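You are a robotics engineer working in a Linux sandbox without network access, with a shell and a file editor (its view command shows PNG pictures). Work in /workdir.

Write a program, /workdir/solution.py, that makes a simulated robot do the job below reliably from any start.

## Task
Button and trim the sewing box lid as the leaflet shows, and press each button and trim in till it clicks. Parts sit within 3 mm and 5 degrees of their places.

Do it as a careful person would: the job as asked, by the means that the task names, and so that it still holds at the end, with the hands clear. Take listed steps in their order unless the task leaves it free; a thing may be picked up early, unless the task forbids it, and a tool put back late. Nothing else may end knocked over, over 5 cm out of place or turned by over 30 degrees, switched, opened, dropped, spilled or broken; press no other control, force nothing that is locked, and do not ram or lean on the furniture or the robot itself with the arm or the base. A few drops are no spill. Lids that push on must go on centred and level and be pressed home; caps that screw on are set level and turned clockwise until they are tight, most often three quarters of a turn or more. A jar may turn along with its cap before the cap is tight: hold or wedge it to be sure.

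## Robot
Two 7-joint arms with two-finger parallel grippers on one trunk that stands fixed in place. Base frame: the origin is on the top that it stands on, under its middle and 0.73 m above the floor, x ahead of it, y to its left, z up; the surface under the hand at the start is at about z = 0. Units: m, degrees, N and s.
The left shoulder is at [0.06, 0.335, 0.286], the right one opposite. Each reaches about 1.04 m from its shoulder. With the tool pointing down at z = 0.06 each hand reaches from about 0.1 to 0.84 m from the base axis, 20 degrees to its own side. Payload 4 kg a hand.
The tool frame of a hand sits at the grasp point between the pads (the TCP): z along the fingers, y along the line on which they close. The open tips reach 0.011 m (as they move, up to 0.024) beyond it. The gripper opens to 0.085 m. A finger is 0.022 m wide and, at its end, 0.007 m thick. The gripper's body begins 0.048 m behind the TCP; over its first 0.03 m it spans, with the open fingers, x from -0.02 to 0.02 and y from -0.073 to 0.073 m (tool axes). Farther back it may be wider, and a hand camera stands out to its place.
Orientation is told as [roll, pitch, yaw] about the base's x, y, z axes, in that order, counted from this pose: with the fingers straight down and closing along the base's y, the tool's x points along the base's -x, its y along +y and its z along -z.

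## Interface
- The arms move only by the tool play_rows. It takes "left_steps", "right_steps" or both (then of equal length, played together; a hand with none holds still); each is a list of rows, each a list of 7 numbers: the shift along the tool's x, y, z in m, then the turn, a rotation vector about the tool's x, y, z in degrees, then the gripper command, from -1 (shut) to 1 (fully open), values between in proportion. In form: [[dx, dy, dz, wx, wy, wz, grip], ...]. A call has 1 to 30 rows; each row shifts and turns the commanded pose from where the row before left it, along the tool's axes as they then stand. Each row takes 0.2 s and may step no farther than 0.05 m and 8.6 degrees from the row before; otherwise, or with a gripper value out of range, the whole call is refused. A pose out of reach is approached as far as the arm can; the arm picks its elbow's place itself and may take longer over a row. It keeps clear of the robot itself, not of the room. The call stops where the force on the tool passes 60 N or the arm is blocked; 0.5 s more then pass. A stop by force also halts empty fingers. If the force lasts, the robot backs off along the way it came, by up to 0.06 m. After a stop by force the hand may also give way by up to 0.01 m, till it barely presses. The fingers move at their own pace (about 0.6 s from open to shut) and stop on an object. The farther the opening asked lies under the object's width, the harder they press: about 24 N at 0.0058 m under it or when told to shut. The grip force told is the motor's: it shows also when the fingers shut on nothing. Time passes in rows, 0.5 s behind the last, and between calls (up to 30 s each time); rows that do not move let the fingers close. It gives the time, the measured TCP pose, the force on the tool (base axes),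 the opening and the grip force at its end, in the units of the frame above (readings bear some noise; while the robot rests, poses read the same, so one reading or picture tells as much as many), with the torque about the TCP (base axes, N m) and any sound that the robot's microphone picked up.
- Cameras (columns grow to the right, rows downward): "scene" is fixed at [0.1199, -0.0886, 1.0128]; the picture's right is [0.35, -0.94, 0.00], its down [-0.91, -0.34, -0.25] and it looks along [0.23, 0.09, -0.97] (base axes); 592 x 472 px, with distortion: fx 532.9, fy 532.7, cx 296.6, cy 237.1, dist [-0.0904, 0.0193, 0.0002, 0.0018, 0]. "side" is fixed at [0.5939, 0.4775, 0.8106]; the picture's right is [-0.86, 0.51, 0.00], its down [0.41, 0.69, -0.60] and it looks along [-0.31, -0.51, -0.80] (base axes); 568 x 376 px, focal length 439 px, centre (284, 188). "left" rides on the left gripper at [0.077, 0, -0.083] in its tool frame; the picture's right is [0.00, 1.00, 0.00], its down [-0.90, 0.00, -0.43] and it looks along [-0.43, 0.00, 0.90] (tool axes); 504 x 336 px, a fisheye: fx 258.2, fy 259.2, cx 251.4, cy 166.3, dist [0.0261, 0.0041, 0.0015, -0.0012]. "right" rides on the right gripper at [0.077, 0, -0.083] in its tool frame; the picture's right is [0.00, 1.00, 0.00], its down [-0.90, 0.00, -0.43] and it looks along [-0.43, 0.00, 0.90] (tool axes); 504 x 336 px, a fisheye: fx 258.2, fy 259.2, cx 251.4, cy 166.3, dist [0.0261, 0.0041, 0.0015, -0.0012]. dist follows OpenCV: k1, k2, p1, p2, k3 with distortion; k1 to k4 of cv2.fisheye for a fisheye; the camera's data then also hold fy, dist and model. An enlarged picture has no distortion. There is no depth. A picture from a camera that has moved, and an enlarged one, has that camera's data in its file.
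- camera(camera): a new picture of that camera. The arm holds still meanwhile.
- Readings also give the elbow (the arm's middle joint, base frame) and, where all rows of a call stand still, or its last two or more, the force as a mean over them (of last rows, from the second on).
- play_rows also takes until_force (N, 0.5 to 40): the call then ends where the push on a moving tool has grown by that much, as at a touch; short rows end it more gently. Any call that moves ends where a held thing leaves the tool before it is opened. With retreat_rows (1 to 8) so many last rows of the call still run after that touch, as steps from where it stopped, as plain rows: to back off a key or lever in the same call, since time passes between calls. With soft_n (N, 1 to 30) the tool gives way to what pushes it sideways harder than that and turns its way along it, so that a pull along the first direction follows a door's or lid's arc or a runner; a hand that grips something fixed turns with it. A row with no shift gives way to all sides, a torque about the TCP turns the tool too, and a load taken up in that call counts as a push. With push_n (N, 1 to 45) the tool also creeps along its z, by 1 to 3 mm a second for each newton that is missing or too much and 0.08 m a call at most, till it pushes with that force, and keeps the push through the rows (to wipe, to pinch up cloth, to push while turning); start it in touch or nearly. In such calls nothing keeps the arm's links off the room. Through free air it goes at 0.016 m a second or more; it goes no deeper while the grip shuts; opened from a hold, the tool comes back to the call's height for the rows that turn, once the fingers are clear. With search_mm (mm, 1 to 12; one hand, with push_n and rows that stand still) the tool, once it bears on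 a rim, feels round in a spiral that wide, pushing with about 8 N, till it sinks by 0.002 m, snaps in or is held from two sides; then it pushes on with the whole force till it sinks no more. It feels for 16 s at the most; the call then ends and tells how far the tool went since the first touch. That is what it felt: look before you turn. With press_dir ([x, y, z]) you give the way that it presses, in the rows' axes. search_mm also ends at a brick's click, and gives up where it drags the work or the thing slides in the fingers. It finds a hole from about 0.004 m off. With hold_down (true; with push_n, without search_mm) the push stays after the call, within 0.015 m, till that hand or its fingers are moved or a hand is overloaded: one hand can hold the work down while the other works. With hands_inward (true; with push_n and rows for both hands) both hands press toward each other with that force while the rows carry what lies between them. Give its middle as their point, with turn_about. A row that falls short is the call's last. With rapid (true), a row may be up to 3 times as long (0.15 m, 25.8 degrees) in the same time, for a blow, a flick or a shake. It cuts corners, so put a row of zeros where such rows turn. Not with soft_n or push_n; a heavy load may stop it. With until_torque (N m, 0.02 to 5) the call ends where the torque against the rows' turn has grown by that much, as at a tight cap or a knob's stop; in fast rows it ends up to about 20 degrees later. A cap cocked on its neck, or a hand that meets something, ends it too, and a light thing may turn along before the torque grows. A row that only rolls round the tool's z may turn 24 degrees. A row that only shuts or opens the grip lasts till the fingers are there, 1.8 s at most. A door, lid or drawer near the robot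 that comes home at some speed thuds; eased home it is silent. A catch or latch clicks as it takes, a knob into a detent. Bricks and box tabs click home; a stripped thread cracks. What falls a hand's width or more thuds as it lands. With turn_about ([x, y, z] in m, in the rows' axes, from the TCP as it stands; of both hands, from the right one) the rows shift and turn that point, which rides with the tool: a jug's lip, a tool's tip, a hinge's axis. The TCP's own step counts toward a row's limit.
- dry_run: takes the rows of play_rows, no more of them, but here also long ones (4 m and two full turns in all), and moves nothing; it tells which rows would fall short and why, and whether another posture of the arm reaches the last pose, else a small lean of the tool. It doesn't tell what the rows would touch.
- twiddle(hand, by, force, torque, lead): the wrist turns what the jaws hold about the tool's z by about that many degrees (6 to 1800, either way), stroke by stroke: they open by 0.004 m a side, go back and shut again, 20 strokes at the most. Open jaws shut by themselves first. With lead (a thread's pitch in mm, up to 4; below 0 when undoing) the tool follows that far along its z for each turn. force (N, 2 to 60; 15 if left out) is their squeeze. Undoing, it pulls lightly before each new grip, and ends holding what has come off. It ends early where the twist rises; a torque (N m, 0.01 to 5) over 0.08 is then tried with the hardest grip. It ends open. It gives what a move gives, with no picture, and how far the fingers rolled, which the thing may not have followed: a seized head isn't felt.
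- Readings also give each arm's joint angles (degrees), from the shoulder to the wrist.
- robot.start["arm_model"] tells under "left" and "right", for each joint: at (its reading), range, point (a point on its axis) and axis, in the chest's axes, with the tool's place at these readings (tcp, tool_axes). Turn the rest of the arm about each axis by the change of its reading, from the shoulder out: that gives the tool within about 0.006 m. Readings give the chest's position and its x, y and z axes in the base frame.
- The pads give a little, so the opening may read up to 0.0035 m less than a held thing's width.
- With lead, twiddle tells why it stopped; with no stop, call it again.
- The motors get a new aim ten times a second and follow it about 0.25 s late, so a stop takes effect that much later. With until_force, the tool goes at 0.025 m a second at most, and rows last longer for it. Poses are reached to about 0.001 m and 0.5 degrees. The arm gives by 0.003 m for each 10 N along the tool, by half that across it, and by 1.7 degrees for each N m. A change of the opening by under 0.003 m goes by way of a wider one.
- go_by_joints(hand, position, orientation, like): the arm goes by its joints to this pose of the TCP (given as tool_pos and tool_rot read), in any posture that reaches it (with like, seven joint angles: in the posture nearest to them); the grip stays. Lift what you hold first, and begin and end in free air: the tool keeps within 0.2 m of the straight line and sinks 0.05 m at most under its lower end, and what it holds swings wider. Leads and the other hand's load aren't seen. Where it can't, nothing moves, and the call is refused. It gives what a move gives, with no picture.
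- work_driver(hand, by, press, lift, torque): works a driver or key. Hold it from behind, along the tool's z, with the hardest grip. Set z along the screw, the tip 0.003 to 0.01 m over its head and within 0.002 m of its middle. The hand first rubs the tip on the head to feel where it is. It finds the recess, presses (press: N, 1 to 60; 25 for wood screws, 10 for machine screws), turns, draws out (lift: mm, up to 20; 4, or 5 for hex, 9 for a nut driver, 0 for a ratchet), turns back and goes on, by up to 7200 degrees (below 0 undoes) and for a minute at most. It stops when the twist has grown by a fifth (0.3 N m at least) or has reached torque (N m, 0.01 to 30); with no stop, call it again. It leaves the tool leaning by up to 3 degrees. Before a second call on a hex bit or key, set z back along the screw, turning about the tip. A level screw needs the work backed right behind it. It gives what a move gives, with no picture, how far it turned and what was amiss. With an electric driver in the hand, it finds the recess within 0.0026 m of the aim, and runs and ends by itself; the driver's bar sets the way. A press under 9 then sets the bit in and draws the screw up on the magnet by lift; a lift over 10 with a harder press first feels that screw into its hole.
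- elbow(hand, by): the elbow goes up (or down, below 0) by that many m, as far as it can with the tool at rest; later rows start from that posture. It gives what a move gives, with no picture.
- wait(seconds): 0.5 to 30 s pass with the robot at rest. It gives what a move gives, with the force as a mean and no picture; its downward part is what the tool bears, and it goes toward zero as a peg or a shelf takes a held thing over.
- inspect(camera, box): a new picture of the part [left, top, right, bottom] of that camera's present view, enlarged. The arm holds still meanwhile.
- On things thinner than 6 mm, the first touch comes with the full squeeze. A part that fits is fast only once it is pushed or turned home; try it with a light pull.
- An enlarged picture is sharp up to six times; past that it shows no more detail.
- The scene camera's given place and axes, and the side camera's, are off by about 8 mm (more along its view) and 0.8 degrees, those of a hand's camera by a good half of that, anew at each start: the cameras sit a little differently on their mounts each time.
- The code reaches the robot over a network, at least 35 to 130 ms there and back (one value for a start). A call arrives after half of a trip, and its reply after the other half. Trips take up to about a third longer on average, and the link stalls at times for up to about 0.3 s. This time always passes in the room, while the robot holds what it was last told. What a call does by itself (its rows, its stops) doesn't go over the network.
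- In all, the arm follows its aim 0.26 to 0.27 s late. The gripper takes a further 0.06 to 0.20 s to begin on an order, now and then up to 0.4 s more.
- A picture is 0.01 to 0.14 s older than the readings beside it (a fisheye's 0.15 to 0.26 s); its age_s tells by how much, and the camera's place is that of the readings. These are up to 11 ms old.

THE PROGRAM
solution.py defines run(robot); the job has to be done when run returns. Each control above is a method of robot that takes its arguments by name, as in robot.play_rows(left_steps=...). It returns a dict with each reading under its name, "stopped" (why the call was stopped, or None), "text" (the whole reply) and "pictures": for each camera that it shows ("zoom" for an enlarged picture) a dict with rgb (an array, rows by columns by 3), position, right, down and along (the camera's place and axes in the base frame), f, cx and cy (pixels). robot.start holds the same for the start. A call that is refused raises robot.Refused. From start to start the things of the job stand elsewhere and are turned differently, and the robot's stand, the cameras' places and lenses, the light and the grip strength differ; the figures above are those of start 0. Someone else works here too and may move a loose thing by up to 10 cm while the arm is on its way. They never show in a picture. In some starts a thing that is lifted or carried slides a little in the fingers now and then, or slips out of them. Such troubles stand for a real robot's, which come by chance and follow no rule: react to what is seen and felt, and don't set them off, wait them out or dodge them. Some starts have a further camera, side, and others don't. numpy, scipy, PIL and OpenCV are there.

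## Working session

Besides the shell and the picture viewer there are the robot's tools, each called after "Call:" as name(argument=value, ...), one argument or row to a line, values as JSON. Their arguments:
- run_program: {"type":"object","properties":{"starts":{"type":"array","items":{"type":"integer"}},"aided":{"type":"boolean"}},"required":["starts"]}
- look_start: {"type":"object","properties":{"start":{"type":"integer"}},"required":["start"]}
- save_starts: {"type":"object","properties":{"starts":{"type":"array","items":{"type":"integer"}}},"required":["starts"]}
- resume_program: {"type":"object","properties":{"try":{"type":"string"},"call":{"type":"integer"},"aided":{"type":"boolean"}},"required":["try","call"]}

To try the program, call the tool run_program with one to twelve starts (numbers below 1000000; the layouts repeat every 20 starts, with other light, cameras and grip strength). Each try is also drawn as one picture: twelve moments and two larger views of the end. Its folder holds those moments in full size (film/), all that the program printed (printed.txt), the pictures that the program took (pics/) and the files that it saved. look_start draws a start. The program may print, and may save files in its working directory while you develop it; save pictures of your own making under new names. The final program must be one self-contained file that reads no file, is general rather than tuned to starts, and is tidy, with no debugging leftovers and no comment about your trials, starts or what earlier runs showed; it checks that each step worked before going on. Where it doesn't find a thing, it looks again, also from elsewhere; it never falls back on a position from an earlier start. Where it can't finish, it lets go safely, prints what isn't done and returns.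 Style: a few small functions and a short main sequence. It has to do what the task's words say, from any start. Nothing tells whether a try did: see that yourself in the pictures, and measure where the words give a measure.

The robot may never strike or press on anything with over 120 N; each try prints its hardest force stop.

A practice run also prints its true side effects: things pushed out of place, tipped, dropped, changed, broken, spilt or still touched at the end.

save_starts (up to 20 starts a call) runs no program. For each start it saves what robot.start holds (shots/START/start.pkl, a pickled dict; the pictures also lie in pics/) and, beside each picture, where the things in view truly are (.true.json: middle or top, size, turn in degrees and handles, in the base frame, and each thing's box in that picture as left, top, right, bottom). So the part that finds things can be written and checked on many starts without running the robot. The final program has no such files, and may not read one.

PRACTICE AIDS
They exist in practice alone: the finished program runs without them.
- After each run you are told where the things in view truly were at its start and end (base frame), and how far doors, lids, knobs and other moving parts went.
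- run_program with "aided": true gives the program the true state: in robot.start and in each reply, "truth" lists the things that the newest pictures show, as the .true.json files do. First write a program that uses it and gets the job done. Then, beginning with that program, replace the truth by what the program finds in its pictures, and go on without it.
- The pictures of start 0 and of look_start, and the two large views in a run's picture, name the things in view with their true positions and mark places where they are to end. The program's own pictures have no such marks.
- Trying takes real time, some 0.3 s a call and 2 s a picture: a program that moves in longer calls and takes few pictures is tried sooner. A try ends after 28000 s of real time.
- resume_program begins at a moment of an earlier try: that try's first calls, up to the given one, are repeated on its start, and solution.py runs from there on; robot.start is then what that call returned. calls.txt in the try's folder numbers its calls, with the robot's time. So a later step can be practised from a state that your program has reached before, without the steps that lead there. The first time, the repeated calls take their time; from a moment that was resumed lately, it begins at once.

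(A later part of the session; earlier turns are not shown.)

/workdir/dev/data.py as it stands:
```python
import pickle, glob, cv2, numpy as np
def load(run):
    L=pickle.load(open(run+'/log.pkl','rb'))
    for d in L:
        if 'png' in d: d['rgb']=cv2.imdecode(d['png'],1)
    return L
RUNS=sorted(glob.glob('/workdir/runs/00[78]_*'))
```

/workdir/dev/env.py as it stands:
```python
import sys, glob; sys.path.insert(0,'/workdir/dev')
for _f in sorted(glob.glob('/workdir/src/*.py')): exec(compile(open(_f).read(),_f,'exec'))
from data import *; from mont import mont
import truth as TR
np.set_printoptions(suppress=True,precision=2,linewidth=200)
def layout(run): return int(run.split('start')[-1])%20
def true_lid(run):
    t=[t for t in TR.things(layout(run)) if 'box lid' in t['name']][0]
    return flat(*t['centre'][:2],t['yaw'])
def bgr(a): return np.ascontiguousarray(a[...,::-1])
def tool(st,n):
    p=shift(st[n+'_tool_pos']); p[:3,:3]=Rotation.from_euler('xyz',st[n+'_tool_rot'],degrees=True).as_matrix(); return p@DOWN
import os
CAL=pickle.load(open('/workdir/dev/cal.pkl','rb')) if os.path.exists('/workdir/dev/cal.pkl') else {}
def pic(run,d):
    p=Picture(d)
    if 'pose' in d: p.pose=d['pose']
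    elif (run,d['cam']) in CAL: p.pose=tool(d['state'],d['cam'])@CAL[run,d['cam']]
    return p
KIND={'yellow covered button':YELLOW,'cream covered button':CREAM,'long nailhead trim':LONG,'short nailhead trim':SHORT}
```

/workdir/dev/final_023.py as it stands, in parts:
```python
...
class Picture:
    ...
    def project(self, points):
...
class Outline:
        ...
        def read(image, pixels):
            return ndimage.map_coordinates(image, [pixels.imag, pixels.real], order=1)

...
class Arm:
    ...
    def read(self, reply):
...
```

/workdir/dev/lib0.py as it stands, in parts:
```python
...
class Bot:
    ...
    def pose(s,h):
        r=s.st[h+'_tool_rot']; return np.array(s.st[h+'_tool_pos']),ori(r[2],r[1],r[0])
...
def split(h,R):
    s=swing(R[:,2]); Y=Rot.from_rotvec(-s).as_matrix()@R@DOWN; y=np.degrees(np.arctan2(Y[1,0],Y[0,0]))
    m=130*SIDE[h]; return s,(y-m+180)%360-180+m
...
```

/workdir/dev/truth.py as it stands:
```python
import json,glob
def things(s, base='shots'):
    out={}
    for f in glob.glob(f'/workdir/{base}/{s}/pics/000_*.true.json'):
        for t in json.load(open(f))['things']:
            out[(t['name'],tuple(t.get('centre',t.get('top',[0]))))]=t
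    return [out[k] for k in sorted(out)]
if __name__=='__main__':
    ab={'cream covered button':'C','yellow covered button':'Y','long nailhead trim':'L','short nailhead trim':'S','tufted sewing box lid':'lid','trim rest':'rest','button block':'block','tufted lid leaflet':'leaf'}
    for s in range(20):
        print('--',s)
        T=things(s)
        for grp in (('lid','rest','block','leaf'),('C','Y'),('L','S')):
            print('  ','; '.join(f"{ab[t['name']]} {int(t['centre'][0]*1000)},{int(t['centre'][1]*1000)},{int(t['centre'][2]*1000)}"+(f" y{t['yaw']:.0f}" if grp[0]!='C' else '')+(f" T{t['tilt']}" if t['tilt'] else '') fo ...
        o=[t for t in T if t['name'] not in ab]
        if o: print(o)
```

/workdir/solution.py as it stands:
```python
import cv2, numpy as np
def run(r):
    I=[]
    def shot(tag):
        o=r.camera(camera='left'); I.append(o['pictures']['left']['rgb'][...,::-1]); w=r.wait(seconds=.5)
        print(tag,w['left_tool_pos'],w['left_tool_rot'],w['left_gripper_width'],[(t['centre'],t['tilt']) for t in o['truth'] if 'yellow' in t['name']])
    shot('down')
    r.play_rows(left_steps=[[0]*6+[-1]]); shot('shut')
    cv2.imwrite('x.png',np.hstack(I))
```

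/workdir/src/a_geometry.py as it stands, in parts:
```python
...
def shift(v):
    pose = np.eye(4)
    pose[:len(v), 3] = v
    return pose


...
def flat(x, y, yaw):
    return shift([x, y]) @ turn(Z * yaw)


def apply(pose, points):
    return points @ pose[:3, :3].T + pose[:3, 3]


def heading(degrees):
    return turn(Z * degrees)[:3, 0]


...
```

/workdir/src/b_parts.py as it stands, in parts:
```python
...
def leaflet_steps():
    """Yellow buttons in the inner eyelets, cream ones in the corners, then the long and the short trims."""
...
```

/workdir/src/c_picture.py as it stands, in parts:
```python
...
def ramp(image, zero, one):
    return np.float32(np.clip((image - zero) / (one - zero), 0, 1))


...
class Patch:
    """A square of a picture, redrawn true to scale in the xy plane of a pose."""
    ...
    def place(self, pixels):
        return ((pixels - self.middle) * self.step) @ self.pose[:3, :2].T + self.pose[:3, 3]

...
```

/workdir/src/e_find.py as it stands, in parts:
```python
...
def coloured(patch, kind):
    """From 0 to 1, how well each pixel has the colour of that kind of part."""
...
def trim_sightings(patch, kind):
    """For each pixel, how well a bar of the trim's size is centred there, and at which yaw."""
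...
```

```bash
cd /workdir; cp dev/final_023.py solution.py; cat > /tmp/a.py <<'E'
exec(open('/workdir/dev/env.py').read())
import json
I=[]
for L in range(20):
    st=pickle.load(open(f'/workdir/shots/{L}/start.pkl','rb'))
    t=[t for t in TR.things(L) if 'tufted lid leaflet' in t['name']][0]
    p=Picture(st['pictures']['scene']); im=bgr(p.rgb).copy()
    c=np.array(t['centre']); 
    print(L,c,t['yaw'],'side' in st['pictures'],end=' | ')
    pts=np.array([[c[0]+.057,y,.17] for y in np.linspace(-.8,.6,40)])
    for q in p.project(pts): cv2.circle(im,(int(q[0]),int(q[1])),2,(0,0,255),-1)
    I.append(cv2.resize(im[:260,250:],(256,195),interpolation=cv2.INTER_AREA))
cv2.imwrite('/workdir/dev/a.png',np.vstack([np.hstack(I[i:i+5]) for i in range(0,20,5)]))
E
python3 /tmp/a.py
```

```text
0 [ 0.62 -0.09  0.13] -90.0 True | 1 [ 0.63 -0.19  0.13] -90.0 True | Traceback (most recent call last):
  File "/tmp/a.py", line 6, in <module>
    t=[t for t in TR.things(L) if 'tufted lid leaflet' in t['name']][0]
      ~~~~~~~~~~~~~~~~~~~~~~~~~~~~~~~~~~~~~~~~~~~~~~~~~~~~~~~~~~~~~~^^^
IndexError: list index out of range
```

View /workdir/dev/a.png

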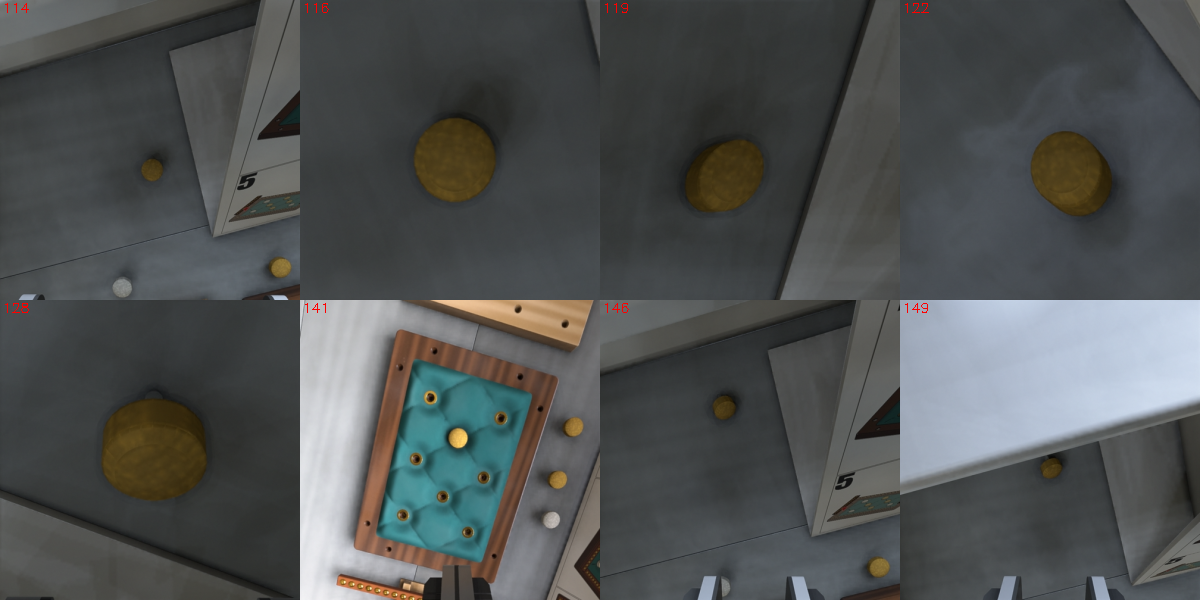

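```bash
cd /workdir; cat > /tmp/a.py <<'E'
exec(open('/workdir/dev/env.py').read())
import json
I=[]
for L in range(20):
    st=pickle.load(open(f'/workdir/shots/{L}/start.pkl','rb'))
    t=([t for t in TR.things(L) if 'tufted lid leaflet' in t['name']]+[dict(centre=[.63,0,0],yaw=None)])[0]
    p=Picture(st['pictures']['scene']); im=bgr(p.rgb).copy()
    c=np.array(t['centre']); 
    print(L,c[:2]*1000,t['yaw'],end=' | ')
    pts=np.array([[c[0]+.057,y,.17] for y in np.linspace(-.8,.6,40)])
    for q in p.project(pts): cv2.circle(im,(int(q[0]),int(q[1])),2,(0,0,255),-1)
    I.append(cv2.putText(cv2.resize(im[:260,250:],(256,195),interpolation=cv2.INTER_AREA),str(L),(2,14),0,.5,(0,255,0)))
cv2.imwrite('/workdir/dev/a.png',np.vstack([np.hstack(I[i:i+5]) for i in range(0,20,5)]))
E
python3 /tmp/a.py
```

```text
0 [625. -90.] -90.0 | 1 [ 630. -194.] -90.0 | 2 [630.   0.] None | 3 [630.   0.] None | 4 [ 625. -140.] -90.0 | 5 [ 626. -224.] -89.0 | 6 [630.   0.] None | 7 [625. -90.] -90.0 | 8 [630.   0.] None | 9 [630.   0.] None | 10 [ 623. -202.] -90.0 | 11 [ 621. -166.] -91.0 | 12 [ 626. -217.] -90.0 | 13 [627. -93.] -89.0 | 14 [625. -90.] -90.0 | 15 [ 631. -138.] -90.0 | 16 [ 628. -100.] -91.0 | 17 [630.   0.] None | 18 [630.   0.] None | 19 [ 617. -192.] -92.0 | 
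```

View /workdir/dev/a.png

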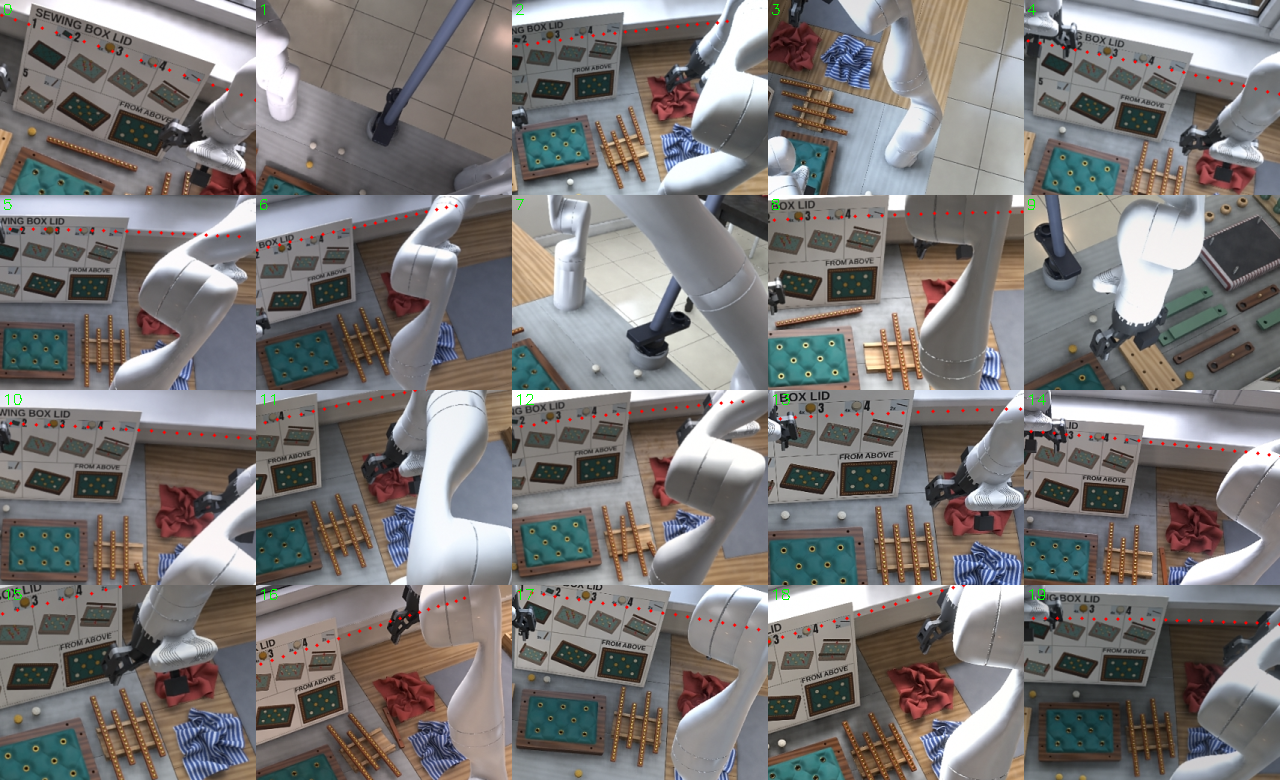

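```bash
cd /workdir; cat >> dev/env.py <<'E'

import json
def upic(run,n):
    d=json.load(open(f'/workdir/runs/{run}/pics/{n:03d}_zoom.json')); d['rgb']=bgr(cv2.imread(f'/workdir/runs/{run}/pics/{n:03d}_zoom.png')); return Picture(d)
def upics(run): return sorted(int(f.split('/')[-1].split('_')[0]) for f in glob.glob(f'/workdir/runs/{run}/pics/*_zoom.png'))
E
cat > /tmp/a.py <<'E'
exec(open('/workdir/dev/env.py').read())
run='024_start115'
R=[]
for n in upics(run):
    p=upic(run,n)
    if not (0.6<p.eye[0] and p.eye[2]<.6 and p.eye[2]>.25): continue
    xs=np.arange(.6,.85,.0005); pts=np.c_[xs,np.full(len(xs),.14),np.zeros(len(xs))]; q=p.project(pts)
    ok=((q>0)&(q+1<p.rgb.shape[1::-1])).all(1)
    g=ndimage.map_coordinates(p.rgb.mean(2),q.T[::-1],order=1)
    if ok.sum()<20 or g[ok].max()<170: continue
    i=np.argmax((g>105)&ok)
    R.append((p.eye[0],p.eye[2],xs[i])); print(n,p.eye*1000,xs[i]*1000,end=' | ')
R=np.array(R)
A=np.c_[np.ones(len(R)),-(R[:,0]-R[:,2])/R[:,1]]
f=least_squares(lambda x:(A@x-R[:,2])*1000,[.69,.17],loss='soft_l1'); print(f.x*1000,f.fun)
E
python3 /tmp/a.py | cut -c1-2500
```

```text
149 [682.5 126.4 325.1] 699.999999999989 | 151 [682.5 126.4 325. ] 709.499999999988 | 194 [649.1 149.7 326.1] 762.999999999982 | 198 [683.6 128.3 325.5] 698.9999999999891 | 200 [683.6 128.3 325.5] 698.9999999999891 | 306 [678.2 124.3 325.6] 716.4999999999872 | 309 [678.2 124.3 325.5] 715.9999999999872 | 347 [682.7 128.7 325.3] 699.999999999989 | 349 [682.7 128.7 325.2] 699.999999999989 | 378 [678.5 123.6 325.4] 704.9999999999884 | 380 [678.5 123.6 325.3] 704.9999999999884 | 410 [650.7 150.  325.7] 738.4999999999848 | 414 [683.4 127.9 324.9] 699.499999999989 | 416 [683.4 127.9 324.9] 698.9999999999891 | 438 [667.1 129.3 325.3] 718.9999999999869 | 468 [678.4 123.7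 325.9] 715.9999999999872 | 470 [678.4 123.6 325.8] 715.9999999999872 | 496 [678.8 123.5 325.6] 704.4999999999885 | 498 [678.8 123.6 325.6] 704.9999999999884 | 524 [650.2 149.7 325.4] 738.9999999999847 | 527 [684.7 128.7 325.3] 697.9999999999892 | 529 [684.7 128.7 325.3] 697.9999999999892 | 557 [678.8 123.4 325.6] 714.9999999999873 | 559 [678.8 123.4 325.4] 703.9999999999885 | 585 [652.  144.2 325.7] 757.4999999999826 | 588 [683.5 127.7 325. ] 698.4999999999891 | 590 [683.5 127.7 325. ] 698.4999999999891 | 620 [678.1 123.7 325.4] 707.4999999999882 | 622 [678.1 123.7 325.3] 705.4999999999884 | 645 [679.5 133.7 325.4] 703.4999999999886 | 647 [679.5 133.7 325.4] 713.9999999999874 | 665 [644.5 135.8 324.6] 769.9999999999812 | 668 [683.  128.1 325.1] 699.499999999989 | 670 [682.9 128.1 325.2] 708.999999999988 | 695 [679.8 133.1 325.1] 703.4999999999886 | 697 [679.8 133.1 325.1] 703.4999999999886 | 714 [643.6 134.9 325.2] 771.4999999999811 | 717 [683.4 126.9 325.1] 699.499999999989 | 719 [683.4 126.9 325.1] 699.499999999989 | 745 [678.2 123.6 324.9] 716.4999999999872 | 747 [678.2 123.6 324.9] 705.4999999999884 | 770 [672.6 127.1 325.4] 724.9999999999862 | 772 [672.6 127.1 325.5] 710.9999999999877 | 799 [678.8 123.9 325.2] 704.4999999999885 | 801 [678.8 123.9 325.1] 704.4999999999885 | 821 [654.3 143.4 324.9] 754.999999999983 | 824 [684.1 127.8 324.4] 699.499999999989 | 826 [684.1 127.8 324.4] 698.4999999999891 | [688.88 210.5 ] [ 0.21 -3.13 -0.6  -0.16 -0.16 -2.86 -2.67  0.08  0.08  1.02  1.03  7.13 -0.19 -0.01  3.47 -2.83 -2.83  1.    0.82  7.32 -0.51 -0.51 -2.72  1.18 -0.44  0.1   0.1   0.4   1.11  0.91 -2.8   0.27  0.06
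 -3.22  0.73  0.73  0.17 -0.19 -0.19 -2.8   1.07 -2.22  2.71  1.02  1.02 -0.88 -0.63 -0.27]
```

```bash
cd /workdir; cat > /tmp/b.py <<'E'
exec(open('/workdir/dev/env.py').read())
I=[]
for run in ('024_start115','024_start111','024_start118','024_start113'):
    for n in upics(run)[:6]:
        p=upic(run,n)
        if p.eye[2]<.7:
            im=bgr(p.rgb).copy()
            for x,z,c in ((.688,.17,(0,0,255)),(.75,0,(0,255,0))):
                for q in p.project(np.array([[x,y,z] for y in np.linspace(-.8,.6,60)])): cv2.circle(im,(int(q[0]),int(q[1])),2,c,-1)
            I.append(cv2.resize(im,(400,400))); break
cv2.imwrite('/workdir/dev/a.png',np.hstack(I[:3]))
E
python3 /tmp/b.py
```

```text
(no output)
```

View /workdir/dev/a.png

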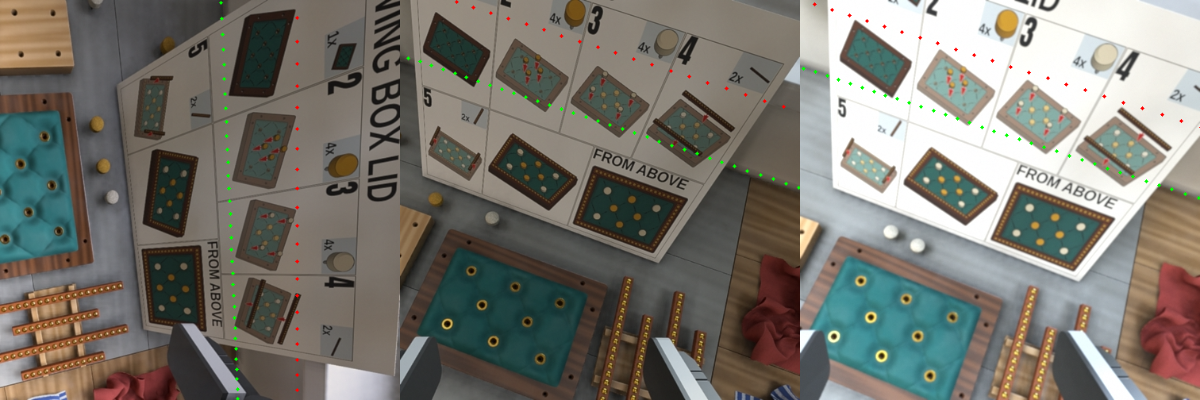

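```bash
cd /workdir; cat > /tmp/a.py <<'E'
exec(open('/workdir/dev/env.py').read())
run='024_start118'
N=upics(run); print(len(N),N[-60:])
I=[cv2.putText(cv2.resize(bgr(upic(run,n).rgb),(320,320)),str(n),(2,14),0,.5,(0,255,0)) for n in N[-8:]]
cv2.imwrite('/workdir/dev/a.png',np.vstack([np.hstack(I[i:i+4]) for i in range(0,8,4)]))
E
python3 /tmp/a.py
```

```text
258 [799, 802, 805, 808, 811, 814, 818, 821, 825, 828, 831, 833, 834, 835, 838, 842, 845, 848, 852, 855, 858, 861, 864, 867, 871, 874, 877, 880, 883, 887, 890, 893, 897, 900, 904, 907, 910, 912, 913, 914, 917, 920, 923, 926, 930, 933, 936, 940, 943, 946, 950, 953, 956, 959, 962, 965, 968, 971, 975, 979]
```

View /workdir/dev/a.png

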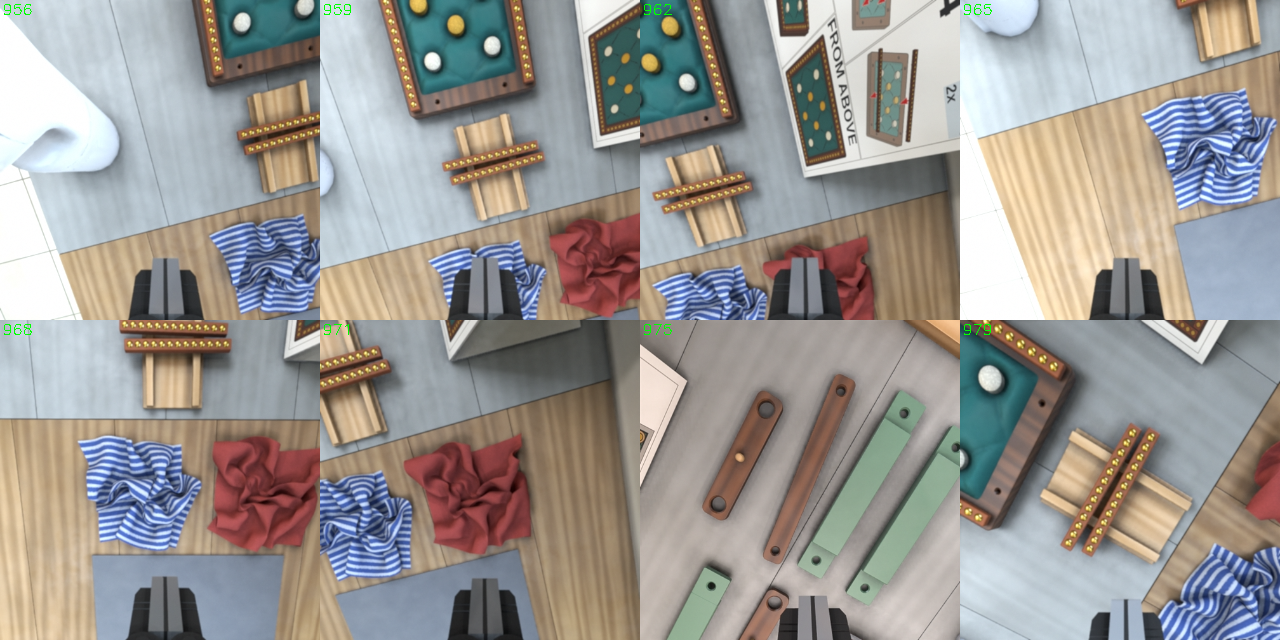

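```bash
cd /workdir; cat > /tmp/a.py <<'E'
exec(open('/workdir/dev/env.py').read())
run='024_start118'; I=[]
for n in (979,959,913):
    p=upic(run,n); pa=Patch(p,shift([.36,-.39,.02]),.15,1.5*MM); s,y=trim_sightings(pa,SHORT); print(n,p.cast,s.max())
    rgb=cv2.remap(p.rgb,np.float32(p.project(pa.points)),None,1)
    g=lambda a:cv2.cvtColor(np.uint8(np.clip(a,0,1)*255),cv2.COLOR_GRAY2BGR)
    I.append(np.hstack([bgr(rgb),g(coloured(pa,SHORT)),g(pa.red+pa.yellow/2),g((pa.red-pa.yellow/2)*2),g(s*2)]))
cv2.imwrite('/workdir/dev/a.png',cv2.resize(np.vstack(I),None,fx=1.3,fy=1.3))
E
python3 /tmp/a.py; cat dev/t_sight.py | head -40; cat dev/data.py; du -sh runs; ls runs/*/log.pkl | wc -l
```

```text
979 [ 0.   -0.06 -0.04] 0.23877764
959 [ 0.   -0.06 -0.04] 0.22103938
913 [0.   0.05 0.04] 0.45422983
exec(open('dev/env.py').read())
import time
for r in RUNS:
    L=load(r); T=[t for t in TR.things(layout(r)) if t['name'] in KIND]; lid=true_lid(r)
    V=[d for d in L if d['tag']=='scene']; C=[np.array([x,lid[1,3]+y,.02]) for x in (.2,.48) for y in (.3,0,-.3)]
    out=r[-7:]; t0=time.time()
    for kind in (YELLOW,CREAM,LONG,SHORT):
        tt=[np.array(t['centre'][:2]) for t in T if KIND[t['name']] is kind]; best=np.zeros(len(tt)); fp=[]
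        for d,c in zip(V,C):
            for s,pose in sightings(pic(r,d),kind,c,0.2):
                e=norm(tt-pose[:2,3],axis=1)
                if e.min()<0.03: best[e.argmin()]=max(best[e.argmin()],s)
                else: fp.append((round(float(s),2),*(pose[:2,3]*1000).astype(int).tolist()))
        out+=f' | {kind.name[0]} {best.min():.2f} n{len(fp)} {sorted(fp)[::-1][:2]}'.replace(', ',',')
    print(out,round(time.time()-t0))
import pickle, glob, cv2, numpy as np
def load(run):
    L=pickle.load(open(run+'/log.pkl','rb'))
    for d in L:
        if 'png' in d: d['rgb']=cv2.imdecode(d['png'],1)
    return L
RUNS=sorted(glob.glob('/workdir/runs/00[78]_*'))
8.1G	runs
81
```

View /workdir/dev/a.png

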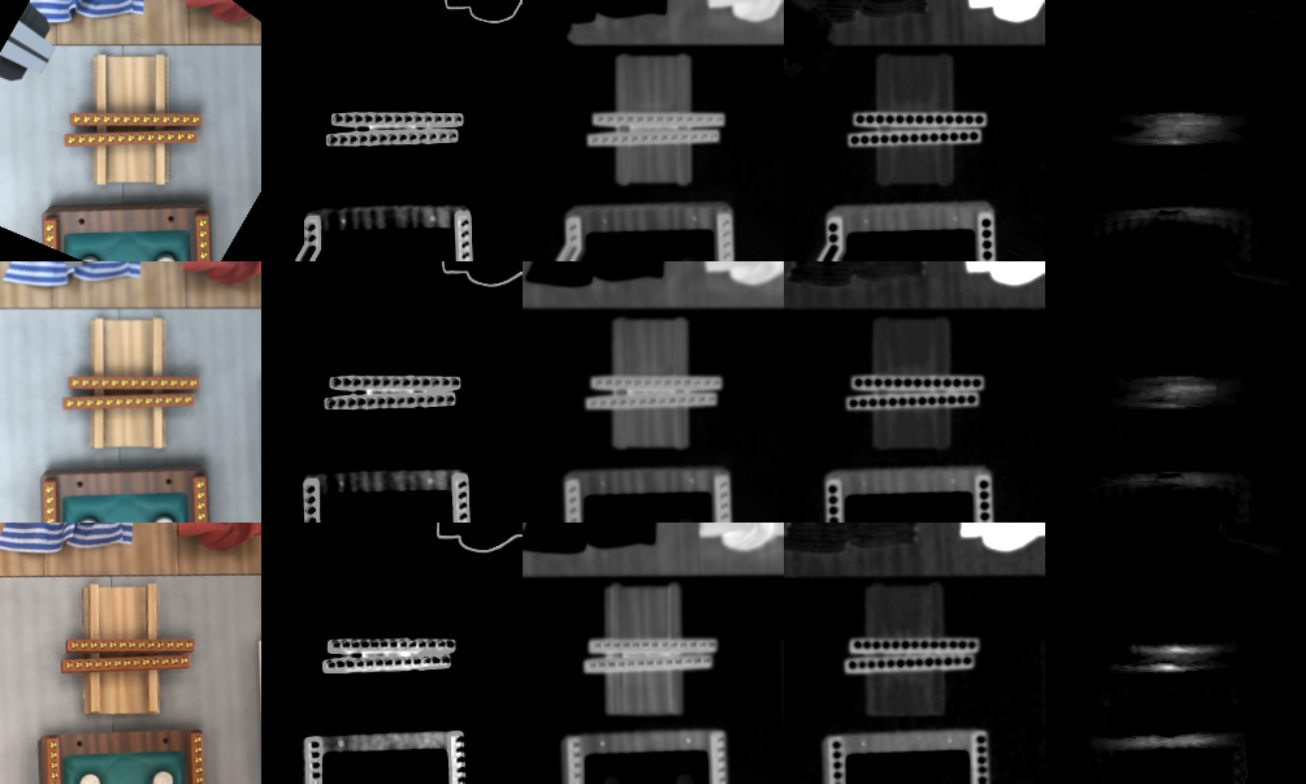

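```bash
cd /workdir; cat > dev/sb_make.py <<'E'
# collects overview pictures with truth -> dev/sb.pkl
exec(open('/workdir/dev/env.py').read())
import collections
out=[]; C=collections.Counter()
for f in sorted(glob.glob('/workdir/runs/0[1-9]*/log.pkl')):
    run=f.split('/')[-2]
    if run[:3] in('016','017','018','020','021'): continue
    try: L=pickle.load(open(f,'rb'))
    except Exception: continue
    for d in L:
        if not d.get('truth') or 'pose' not in d or d.get('lid') is None or 'dist' in d: continue
        s=d['stack']
        tag='scene' if 'scene_views' in s and 'survey' in s else 'hand' if 'hand_views' in s else 'spot' if ('spot' in s or 'examine' in s) and d['f']<700 and d['pose'][2,3]>.3 and 'look_down' in s else None
        if tag: out.append(dict({k:d.get(k) for k in('png','position','right','down','along','f','cx','cy','pose','truth','lid','done','obstacles','call','cam','state')},run=run,tag=tag)); C[run[:3],tag]+=1
pickle.dump(out,open('/workdir/dev/sb.pkl','wb')); print(dict(C))
E
time python3 dev/sb_make.py; ls -la dev/sb.pkl; python3 - <<'E'
import pickle
L=pickle.load(open('/workdir/dev/sb.pkl','rb')); print([t for t in L[-1]['truth'] if 'trim' in t['name']][:2])
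E
```

```text
{('010', 'scene'): 156, ('010', 'hand'): 312, ('014', 'scene'): 215, ('014', 'hand'): 279, ('015', 'scene'): 216, ('015', 'spot'): 209, ('015', 'hand'): 180, ('019', 'scene'): 159, ('019', 'spot'): 300, ('019', 'hand'): 324, ('022', 'scene'): 351, ('022', 'spot'): 534, ('022', 'hand'): 550}
-rw-r--r-- 1 agent agent 1458833349 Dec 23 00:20 dev/sb.pkl
[{'name': 'long nailhead trim', 'centre': [0.433, -0.06, 0.027], 'size': [0.248, 0.014, 0.019], 'yaw': 89.0, 'tilt': 0, 'foot_top_z': [0.017, 0.036]}, {'name': 'long nailhead trim', 'centre': [0.267, -0.056, 0.027], 'size': [0.248, 0.014, 0.019], 'yaw': 89.0, 'tilt': 0, 'foot_top_z': [0.017, 0.036]}]
real	0m14.202s
user	0m3.974s
sys	0m3.655s
```

```bash
cd /workdir; cat > dev/sb_cut.py <<'E'
exec(open('/workdir/dev/env.py').read())
import random, copy
L=pickle.load(open('/workdir/dev/sb.pkl','rb')); random.seed(1); random.shuffle(L)
seats=sum(leaflet_steps(),[]); POS=[]; NEG=[]; seen={}
def small(pa):
    return dict(pose=pa.pose,step=pa.step,middle=pa.middle,eye=pa.eye,seen=pa.seen,f=np.float16([pa.light,pa.red,pa.yellow]))
for i,d in enumerate(L):
    T=[t for t in d['truth'] if 'nailhead' in t['name']]
    loose=[t for t in T if not any(s.kind is KIND[t['name']] and norm(apply(d['lid'],s.pose[:3,3])-t['centre'])<.006 for s in seats)]
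    p=None
    def get():
        d2=dict(d,rgb=cv2.imdecode(d['png'],1)); q=Picture(d2); q.pose=d['pose']; return q
    for t in loose:
        key=(d['run'],d['tag'],d['cam'],tuple(np.round(t['centre'],2)))
        if key in seen: continue
        p=p or get(); k=KIND[t['name']]; yaw=t['yaw']+90*(t['size'][1]>t['size'][0]); c=np.array(t['centre'])
        q=p.project(c+np.outer([-1,1],heading(yaw))*(k.size[0]/2+.02))
        if not ((q>0)&(q<p.rgb.shape[1::-1])).all(): continue
        if d['tag']!='scene' and norm((c-p.eye)[:2])>(.05 if d['tag']=='spot' else .13): continue
        seen[key]=1; c=c+[0,0,.005]; c=p.eye+(c-p.eye)*(.02-p.eye[2])/(c-p.eye)[2]
        POS.append(dict(small(Patch(p,shift(c),k.size[0]/2+.045,1.5*MM)),kind=k.name,yaw=yaw,tilt=t['tilt'],run=d['run'],call=d['call'],tag=d['tag']))
    if len(NEG)<90 and i%7==0:
        p=p or get(); c=np.array([.36,-.1,.02]) if d['tag']=='scene' else np.array([*p.eye[:2],.02])
        NEG.append(dict(small(Patch(p,shift(c),.36 if d['tag']=='scene' else .22,1.5*MM)),T=T,run=d['run'],call=d['call'],tag=d['tag'],lid=d['lid'],obstacles=d['obstacles']))
for n in (979,959,913):
  for c,yaw in (([.356,-.384,.02],-2),([.362,-.405,.02],0)):
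    POS.append(dict(small(Patch(upic('024_start118',n),shift(c),.119,1.5*MM)),kind=SHORT.name,yaw=yaw,tilt=0,run='024_start118',call=n,tag='spot'))
pickle.dump((POS,NEG),open('/workdir/dev/sb_trim.pkl','wb')); print(len(POS),len(NEG))
E
time OMP_NUM_THREADS=1 python3 dev/sb_cut.py
```

```text
418 90
real	0m34.733s
user	0m32.894s
sys	0m1.332s
```

```bash
cd /workdir; cat > dev/sb.py <<'E'
exec(open('/workdir/dev/env.py').read())
POS,NEG=pickle.load(open('/workdir/dev/sb_trim.pkl','rb'))
def unpack(d):
    pa=Patch.__new__(Patch); pa.pose,pa.step,pa.middle,pa.eye,pa.seen=d['pose'],d['step'],d['middle'],d['eye'],d['seen']
    pa.light,pa.red,pa.yellow=np.float32(d['f']); pa.points=pa.place(np.dstack(np.meshgrid(*[np.arange(2*pa.middle+1)]*2))); return pa
KN={k.name:k for k in(LONG,SHORT)}
def pos_scores(fn):
    out=[]
    for d in POS:
        pa=unpack(d); y0=int(round(d['yaw']/2))*2; s=fn(pa,KN[d['kind']],range(y0-4,y0+5,2))
        q=apply(inv(flat(*pa.pose[:2,3],d['yaw'])),pa.points); out.append(s[(abs(q[...,0])<.02)&(abs(q[...,1])<(.009 if d['tag']=='scene' else .005))].max())
    return np.array(out)
def neg_scores(fn,N=45):
    out=[]
    for d in NEG[:N]:
        pa=unpack(d); s=fn(pa,SHORT,range(0,180,3))
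        for t in d['T']:
            q=apply(inv(flat(*t['centre'][:2],t['yaw']+90*(t['size'][1]>t['size'][0]))),pa.points); s[(abs(q[...,0])<.13)&(abs(q[...,1])<.02)]=0
        s[pa.points[...,0]>.53]=0
        b=np.unravel_index(s.argmax(),s.shape); out.append((s[b],*pa.points[b][:2]))
    return np.array(out)
def scorer(maskfn,lo=.65,hi=.35,wide=7,off=14):
    def fn(patch,kind,yaws):
        def moved(image, distance, axis): return np.roll(image, round(distance / patch.step), axis)
        mask, length, scores = np.float32(maskfn(patch) * patch.seen), kind.size[0], []
        for yaw in yaws:
            upright = cv2.getRotationMatrix2D((patch.middle, patch.middle), yaw, 1)
            band = cv2.blur(cv2.warpAffine(mask, upright, mask.shape), [round(s * MM / patch.step) | 1 for s in (24, wide)])
            flanks = [moved(band, side * off * MM, 0) for side in (-1, 1)]
            ridge = band - lo * np.minimum(*flanks) - hi * np.maximum(*flanks)
            along = [moved(ridge, d, 1) for d in np.linspace(-1, 1, 9) * (length / 2 - 12 * MM)]
            beyond = [moved(ridge, side * (length / 2 + 14 * MM), 1) for side in (-1, 1)]
            score = np.mean(along, 0) - np.std(along, 0) - np.max(beyond, 0).clip(0)
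            scores.append(cv2.warpAffine(score, upright, mask.shape, flags=cv2.WARP_INVERSE_MAP))
        return np.max(scores,0)
    return fn
def report(name,fn,N=45):
    p=pos_scores(fn); h=np.array([d['tag']!='scene' for d in POS]); n=neg_scores(fn,N) if N else np.zeros((1,3))
    print(name,'hand',np.percentile(p[h],[0,1,3,10,50]),'scene',np.percentile(p[~h],[0,3,10,50]),'118',p[-6:],'neg',np.percentile(n[:,0],[50,75,90,100])); return p,n
def show(idx,maskfn,p=None):
    I=[]
    for i in idx:
        pa=unpack(POS[i]); G=np.exp(pa.light-pa.red/2); im=np.uint8(np.clip(np.dstack([G/np.exp(pa.yellow),G,G*np.exp(pa.red)]),0,255)); m=cv2.cvtColor(np.uint8(maskfn(pa).clip(0,1)*255),cv2.COLOR_GRAY2BGR)
        R=cv2.getRotationMatrix2D((pa.middle,pa.middle),POS[i]['yaw'],1); R[:,2]+=np.array([105,27])-pa.middle
        I.append(cv2.putText(np.vstack([cv2.warpAffine(a,R,(210,54)) for a in(im,m)]),f"{i} {POS[i]['tag'][:2]} T{POS[i]['tilt']} {p[i] if p is not None else 0:.2f}",(1,106),0,.35,(0,255,0)))
    cv2.imwrite('/workdir/dev/a.png',np.vstack([np.hstack(I[i:i+6]) for i in range(0,len(I),6)]))
E
cat > /tmp/a.py <<'E'
exec(open('/workdir/dev/sb.py').read())
m0=lambda pa:coloured(pa,SHORT)
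p,n=report('base',scorer(m0)); show(np.argsort(p)[:30],m0,p)
E
time OMP_NUM_THREADS=1 python3 /tmp/a.py
```

```text
base hand [0.06 0.14 0.35 0.49 0.68] scene [0.04 0.39 0.45 0.6 ] 118 [0.16 0.19 0.15 0.14 0.13 0.06] neg [0.27 0.32 0.37 0.53]
real	0m12.639s
user	0m11.642s
sys	0m1.521s
```

View /workdir/dev/a.png

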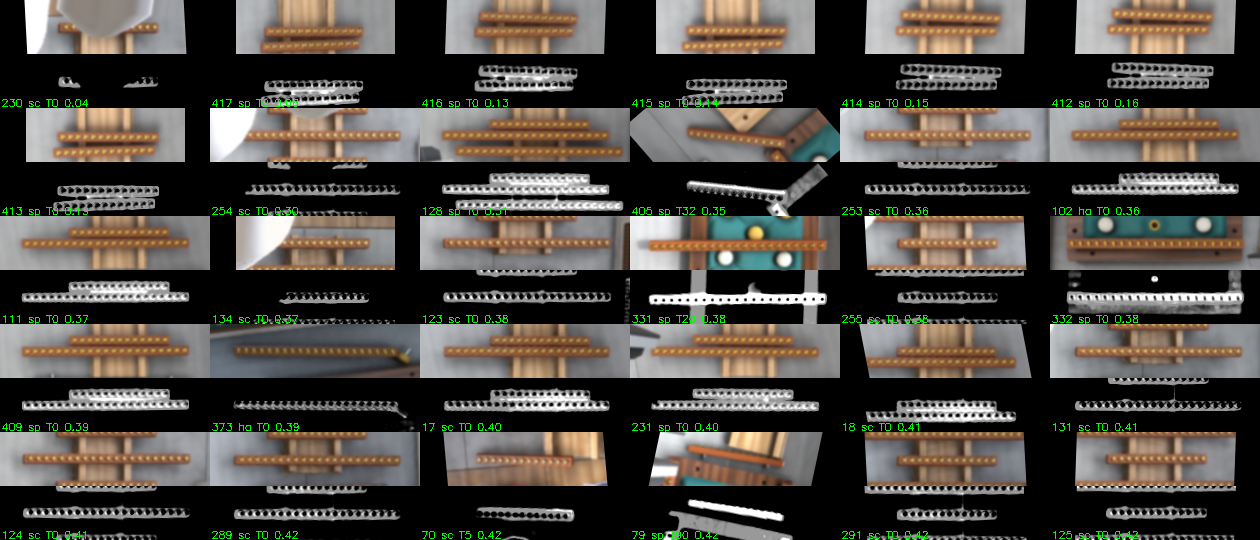

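```bash
cd /workdir; cat > /tmp/a.py <<'E'
exec(open('/workdir/dev/sb.py').read())
m0=lambda pa:coloured(pa,SHORT)
def scorer2(maskfn,goldfn,lo_,hi_,w):
    def fn(patch,kind,yaws):
        def moved(image, distance, axis): return np.roll(image, round(distance / patch.step), axis)
        mask, length, scores = np.float32(maskfn(patch) * patch.seen), kind.size[0], []
        gold=np.float32(goldfn(patch)*patch.seen); wave=np.exp(2j*np.pi*np.arange(len(mask))*patch.step/(11.3*MM))
        size=[round(s*MM/patch.step)|1 for s in (7,22.6)]
        for yaw in yaws:
            upright = cv2.getRotationMatrix2D((patch.middle, patch.middle), yaw, 1)
            band = ndimage.uniform_filter(cv2.warpAffine(mask, upright, mask.shape), size)
            nails= abs(ndimage.uniform_filter(cv2.warpAffine(gold, upright, mask.shape)*wave, size))
            flanks = [moved(band, side * 14 * MM, 0) for side in (-1, 1)]
            ridge = band - .65 * np.minimum(*flanks) - .35 * np.maximum(*flanks)+w*ramp(nails,lo_,hi_)
            along = [moved(ridge, d, 1) for d in np.linspace(-1, 1, 9) * (length / 2 - 12 * MM)]
            beyond = [moved(ridge, side * (length / 2 + 14 * MM), 1) for side in (-1, 1)]
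            score = np.mean(along, 0) - np.std(along, 0) - np.max(beyond, 0).clip(0)
            scores.append(cv2.warpAffine(score, upright, mask.shape, flags=cv2.WARP_INVERSE_MAP))
        return np.max(scores,0)
    return fn
g=lambda pa:pa.red-pa.yellow/2
p,n=report('nails only',scorer2(lambda pa:0*pa.red,g,0,1,10),20)
up=np.array([d['tilt']<20 for d in POS]); print(np.percentile(p[up],[1,3,10,50,90]))
p,n=report('nails',scorer2(m0,g,.01,.04,.5)); show(np.argsort(p)[:30],m0,p)
E
time OMP_NUM_THREADS=1 python3 /tmp/a.py
```

```text
nails only hand [-0.03 -0.01  0.    0.02  0.55] scene [0.01 0.02 0.27 0.35] 118 [0.65 0.66 0.48 0.5  0.39 0.42] neg [0.33 0.39 0.4  0.4 ]
[0.22 0.27 0.31 0.48 0.69]
nails hand [0.35 0.39 0.47 0.59 1.12] scene [0.06 0.56 0.75 0.95] 118 [0.65 0.7  0.61 0.61 0.5  0.55] neg [0.43 0.46 0.49 0.53]
real	0m36.714s
user	0m35.622s
sys	0m2.749s
```

View /workdir/dev/a.png

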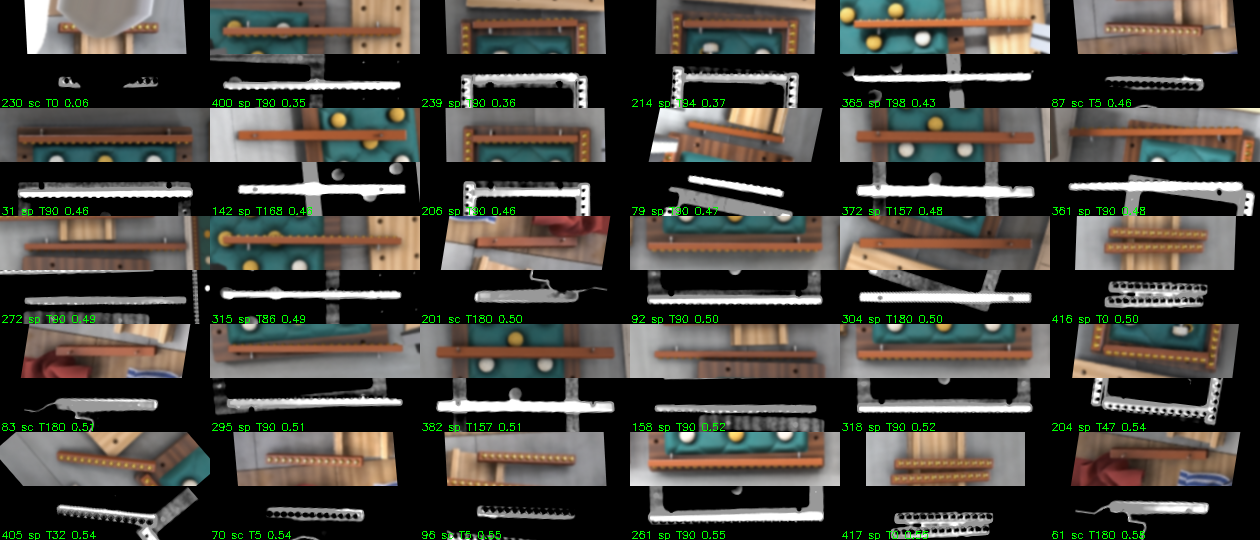

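```bash
cd /workdir; cat > /tmp/b.py <<'E'
src=open('/tmp/a.py').read().split("g=lambda pa")[0]
exec(src)
report('gold',scorer2(m0,lambda pa:coloured(pa,YELLOW),0.02,.2,.5),25)
report('y-r clip',scorer2(m0,lambda pa:np.maximum(pa.yellow,0)-2*np.maximum(pa.red,0),.02,.08,.5),25)
exec(src.replace("w*ramp(nails,lo_,hi_)","np.minimum(w*ramp(nails,lo_,hi_),2*band)"))
report('gate',scorer2(m0,lambda pa:pa.red-pa.yellow/2,.01,.04,.5),25)
exec(src.replace("w*ramp(nails,lo_,hi_)","ramp(nails,lo_,hi_)*np.sqrt(band.clip(0))"))
report('mult',scorer2(m0,lambda pa:pa.red-pa.yellow/2,.01,.06,.5),25)
E
time OMP_NUM_THREADS=1 python3 /tmp/b.py
```

```text
gold hand [0.33 0.43 0.52 0.62 1.15] scene [0.03 0.45 0.55 0.92] 118 [0.66 0.65 0.51 0.55 0.33 0.45] neg [0.27 0.34 0.38 0.52]
y-r clip hand [0.36 0.43 0.47 0.58 1.12] scene [0.06 0.56 0.75 0.95] 118 [0.65 0.7  0.61 0.61 0.5  0.55] neg [0.31 0.38 0.45 0.53]
gate hand [0.37 0.46 0.48 0.59 1.15] scene [0.05 0.56 0.76 0.98] 118 [0.65 0.7  0.61 0.61 0.49 0.52] neg [0.28 0.35 0.39 0.53]
mult hand [0.36 0.4  0.46 0.59 1.45] scene [0.04 0.53 0.66 1.  ] 118 [0.74 0.8  0.48 0.53 0.38 0.43] neg [0.28 0.31 0.38 0.53]
real	0m59.234s
user	0m58.406s
sys	0m3.167s
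```

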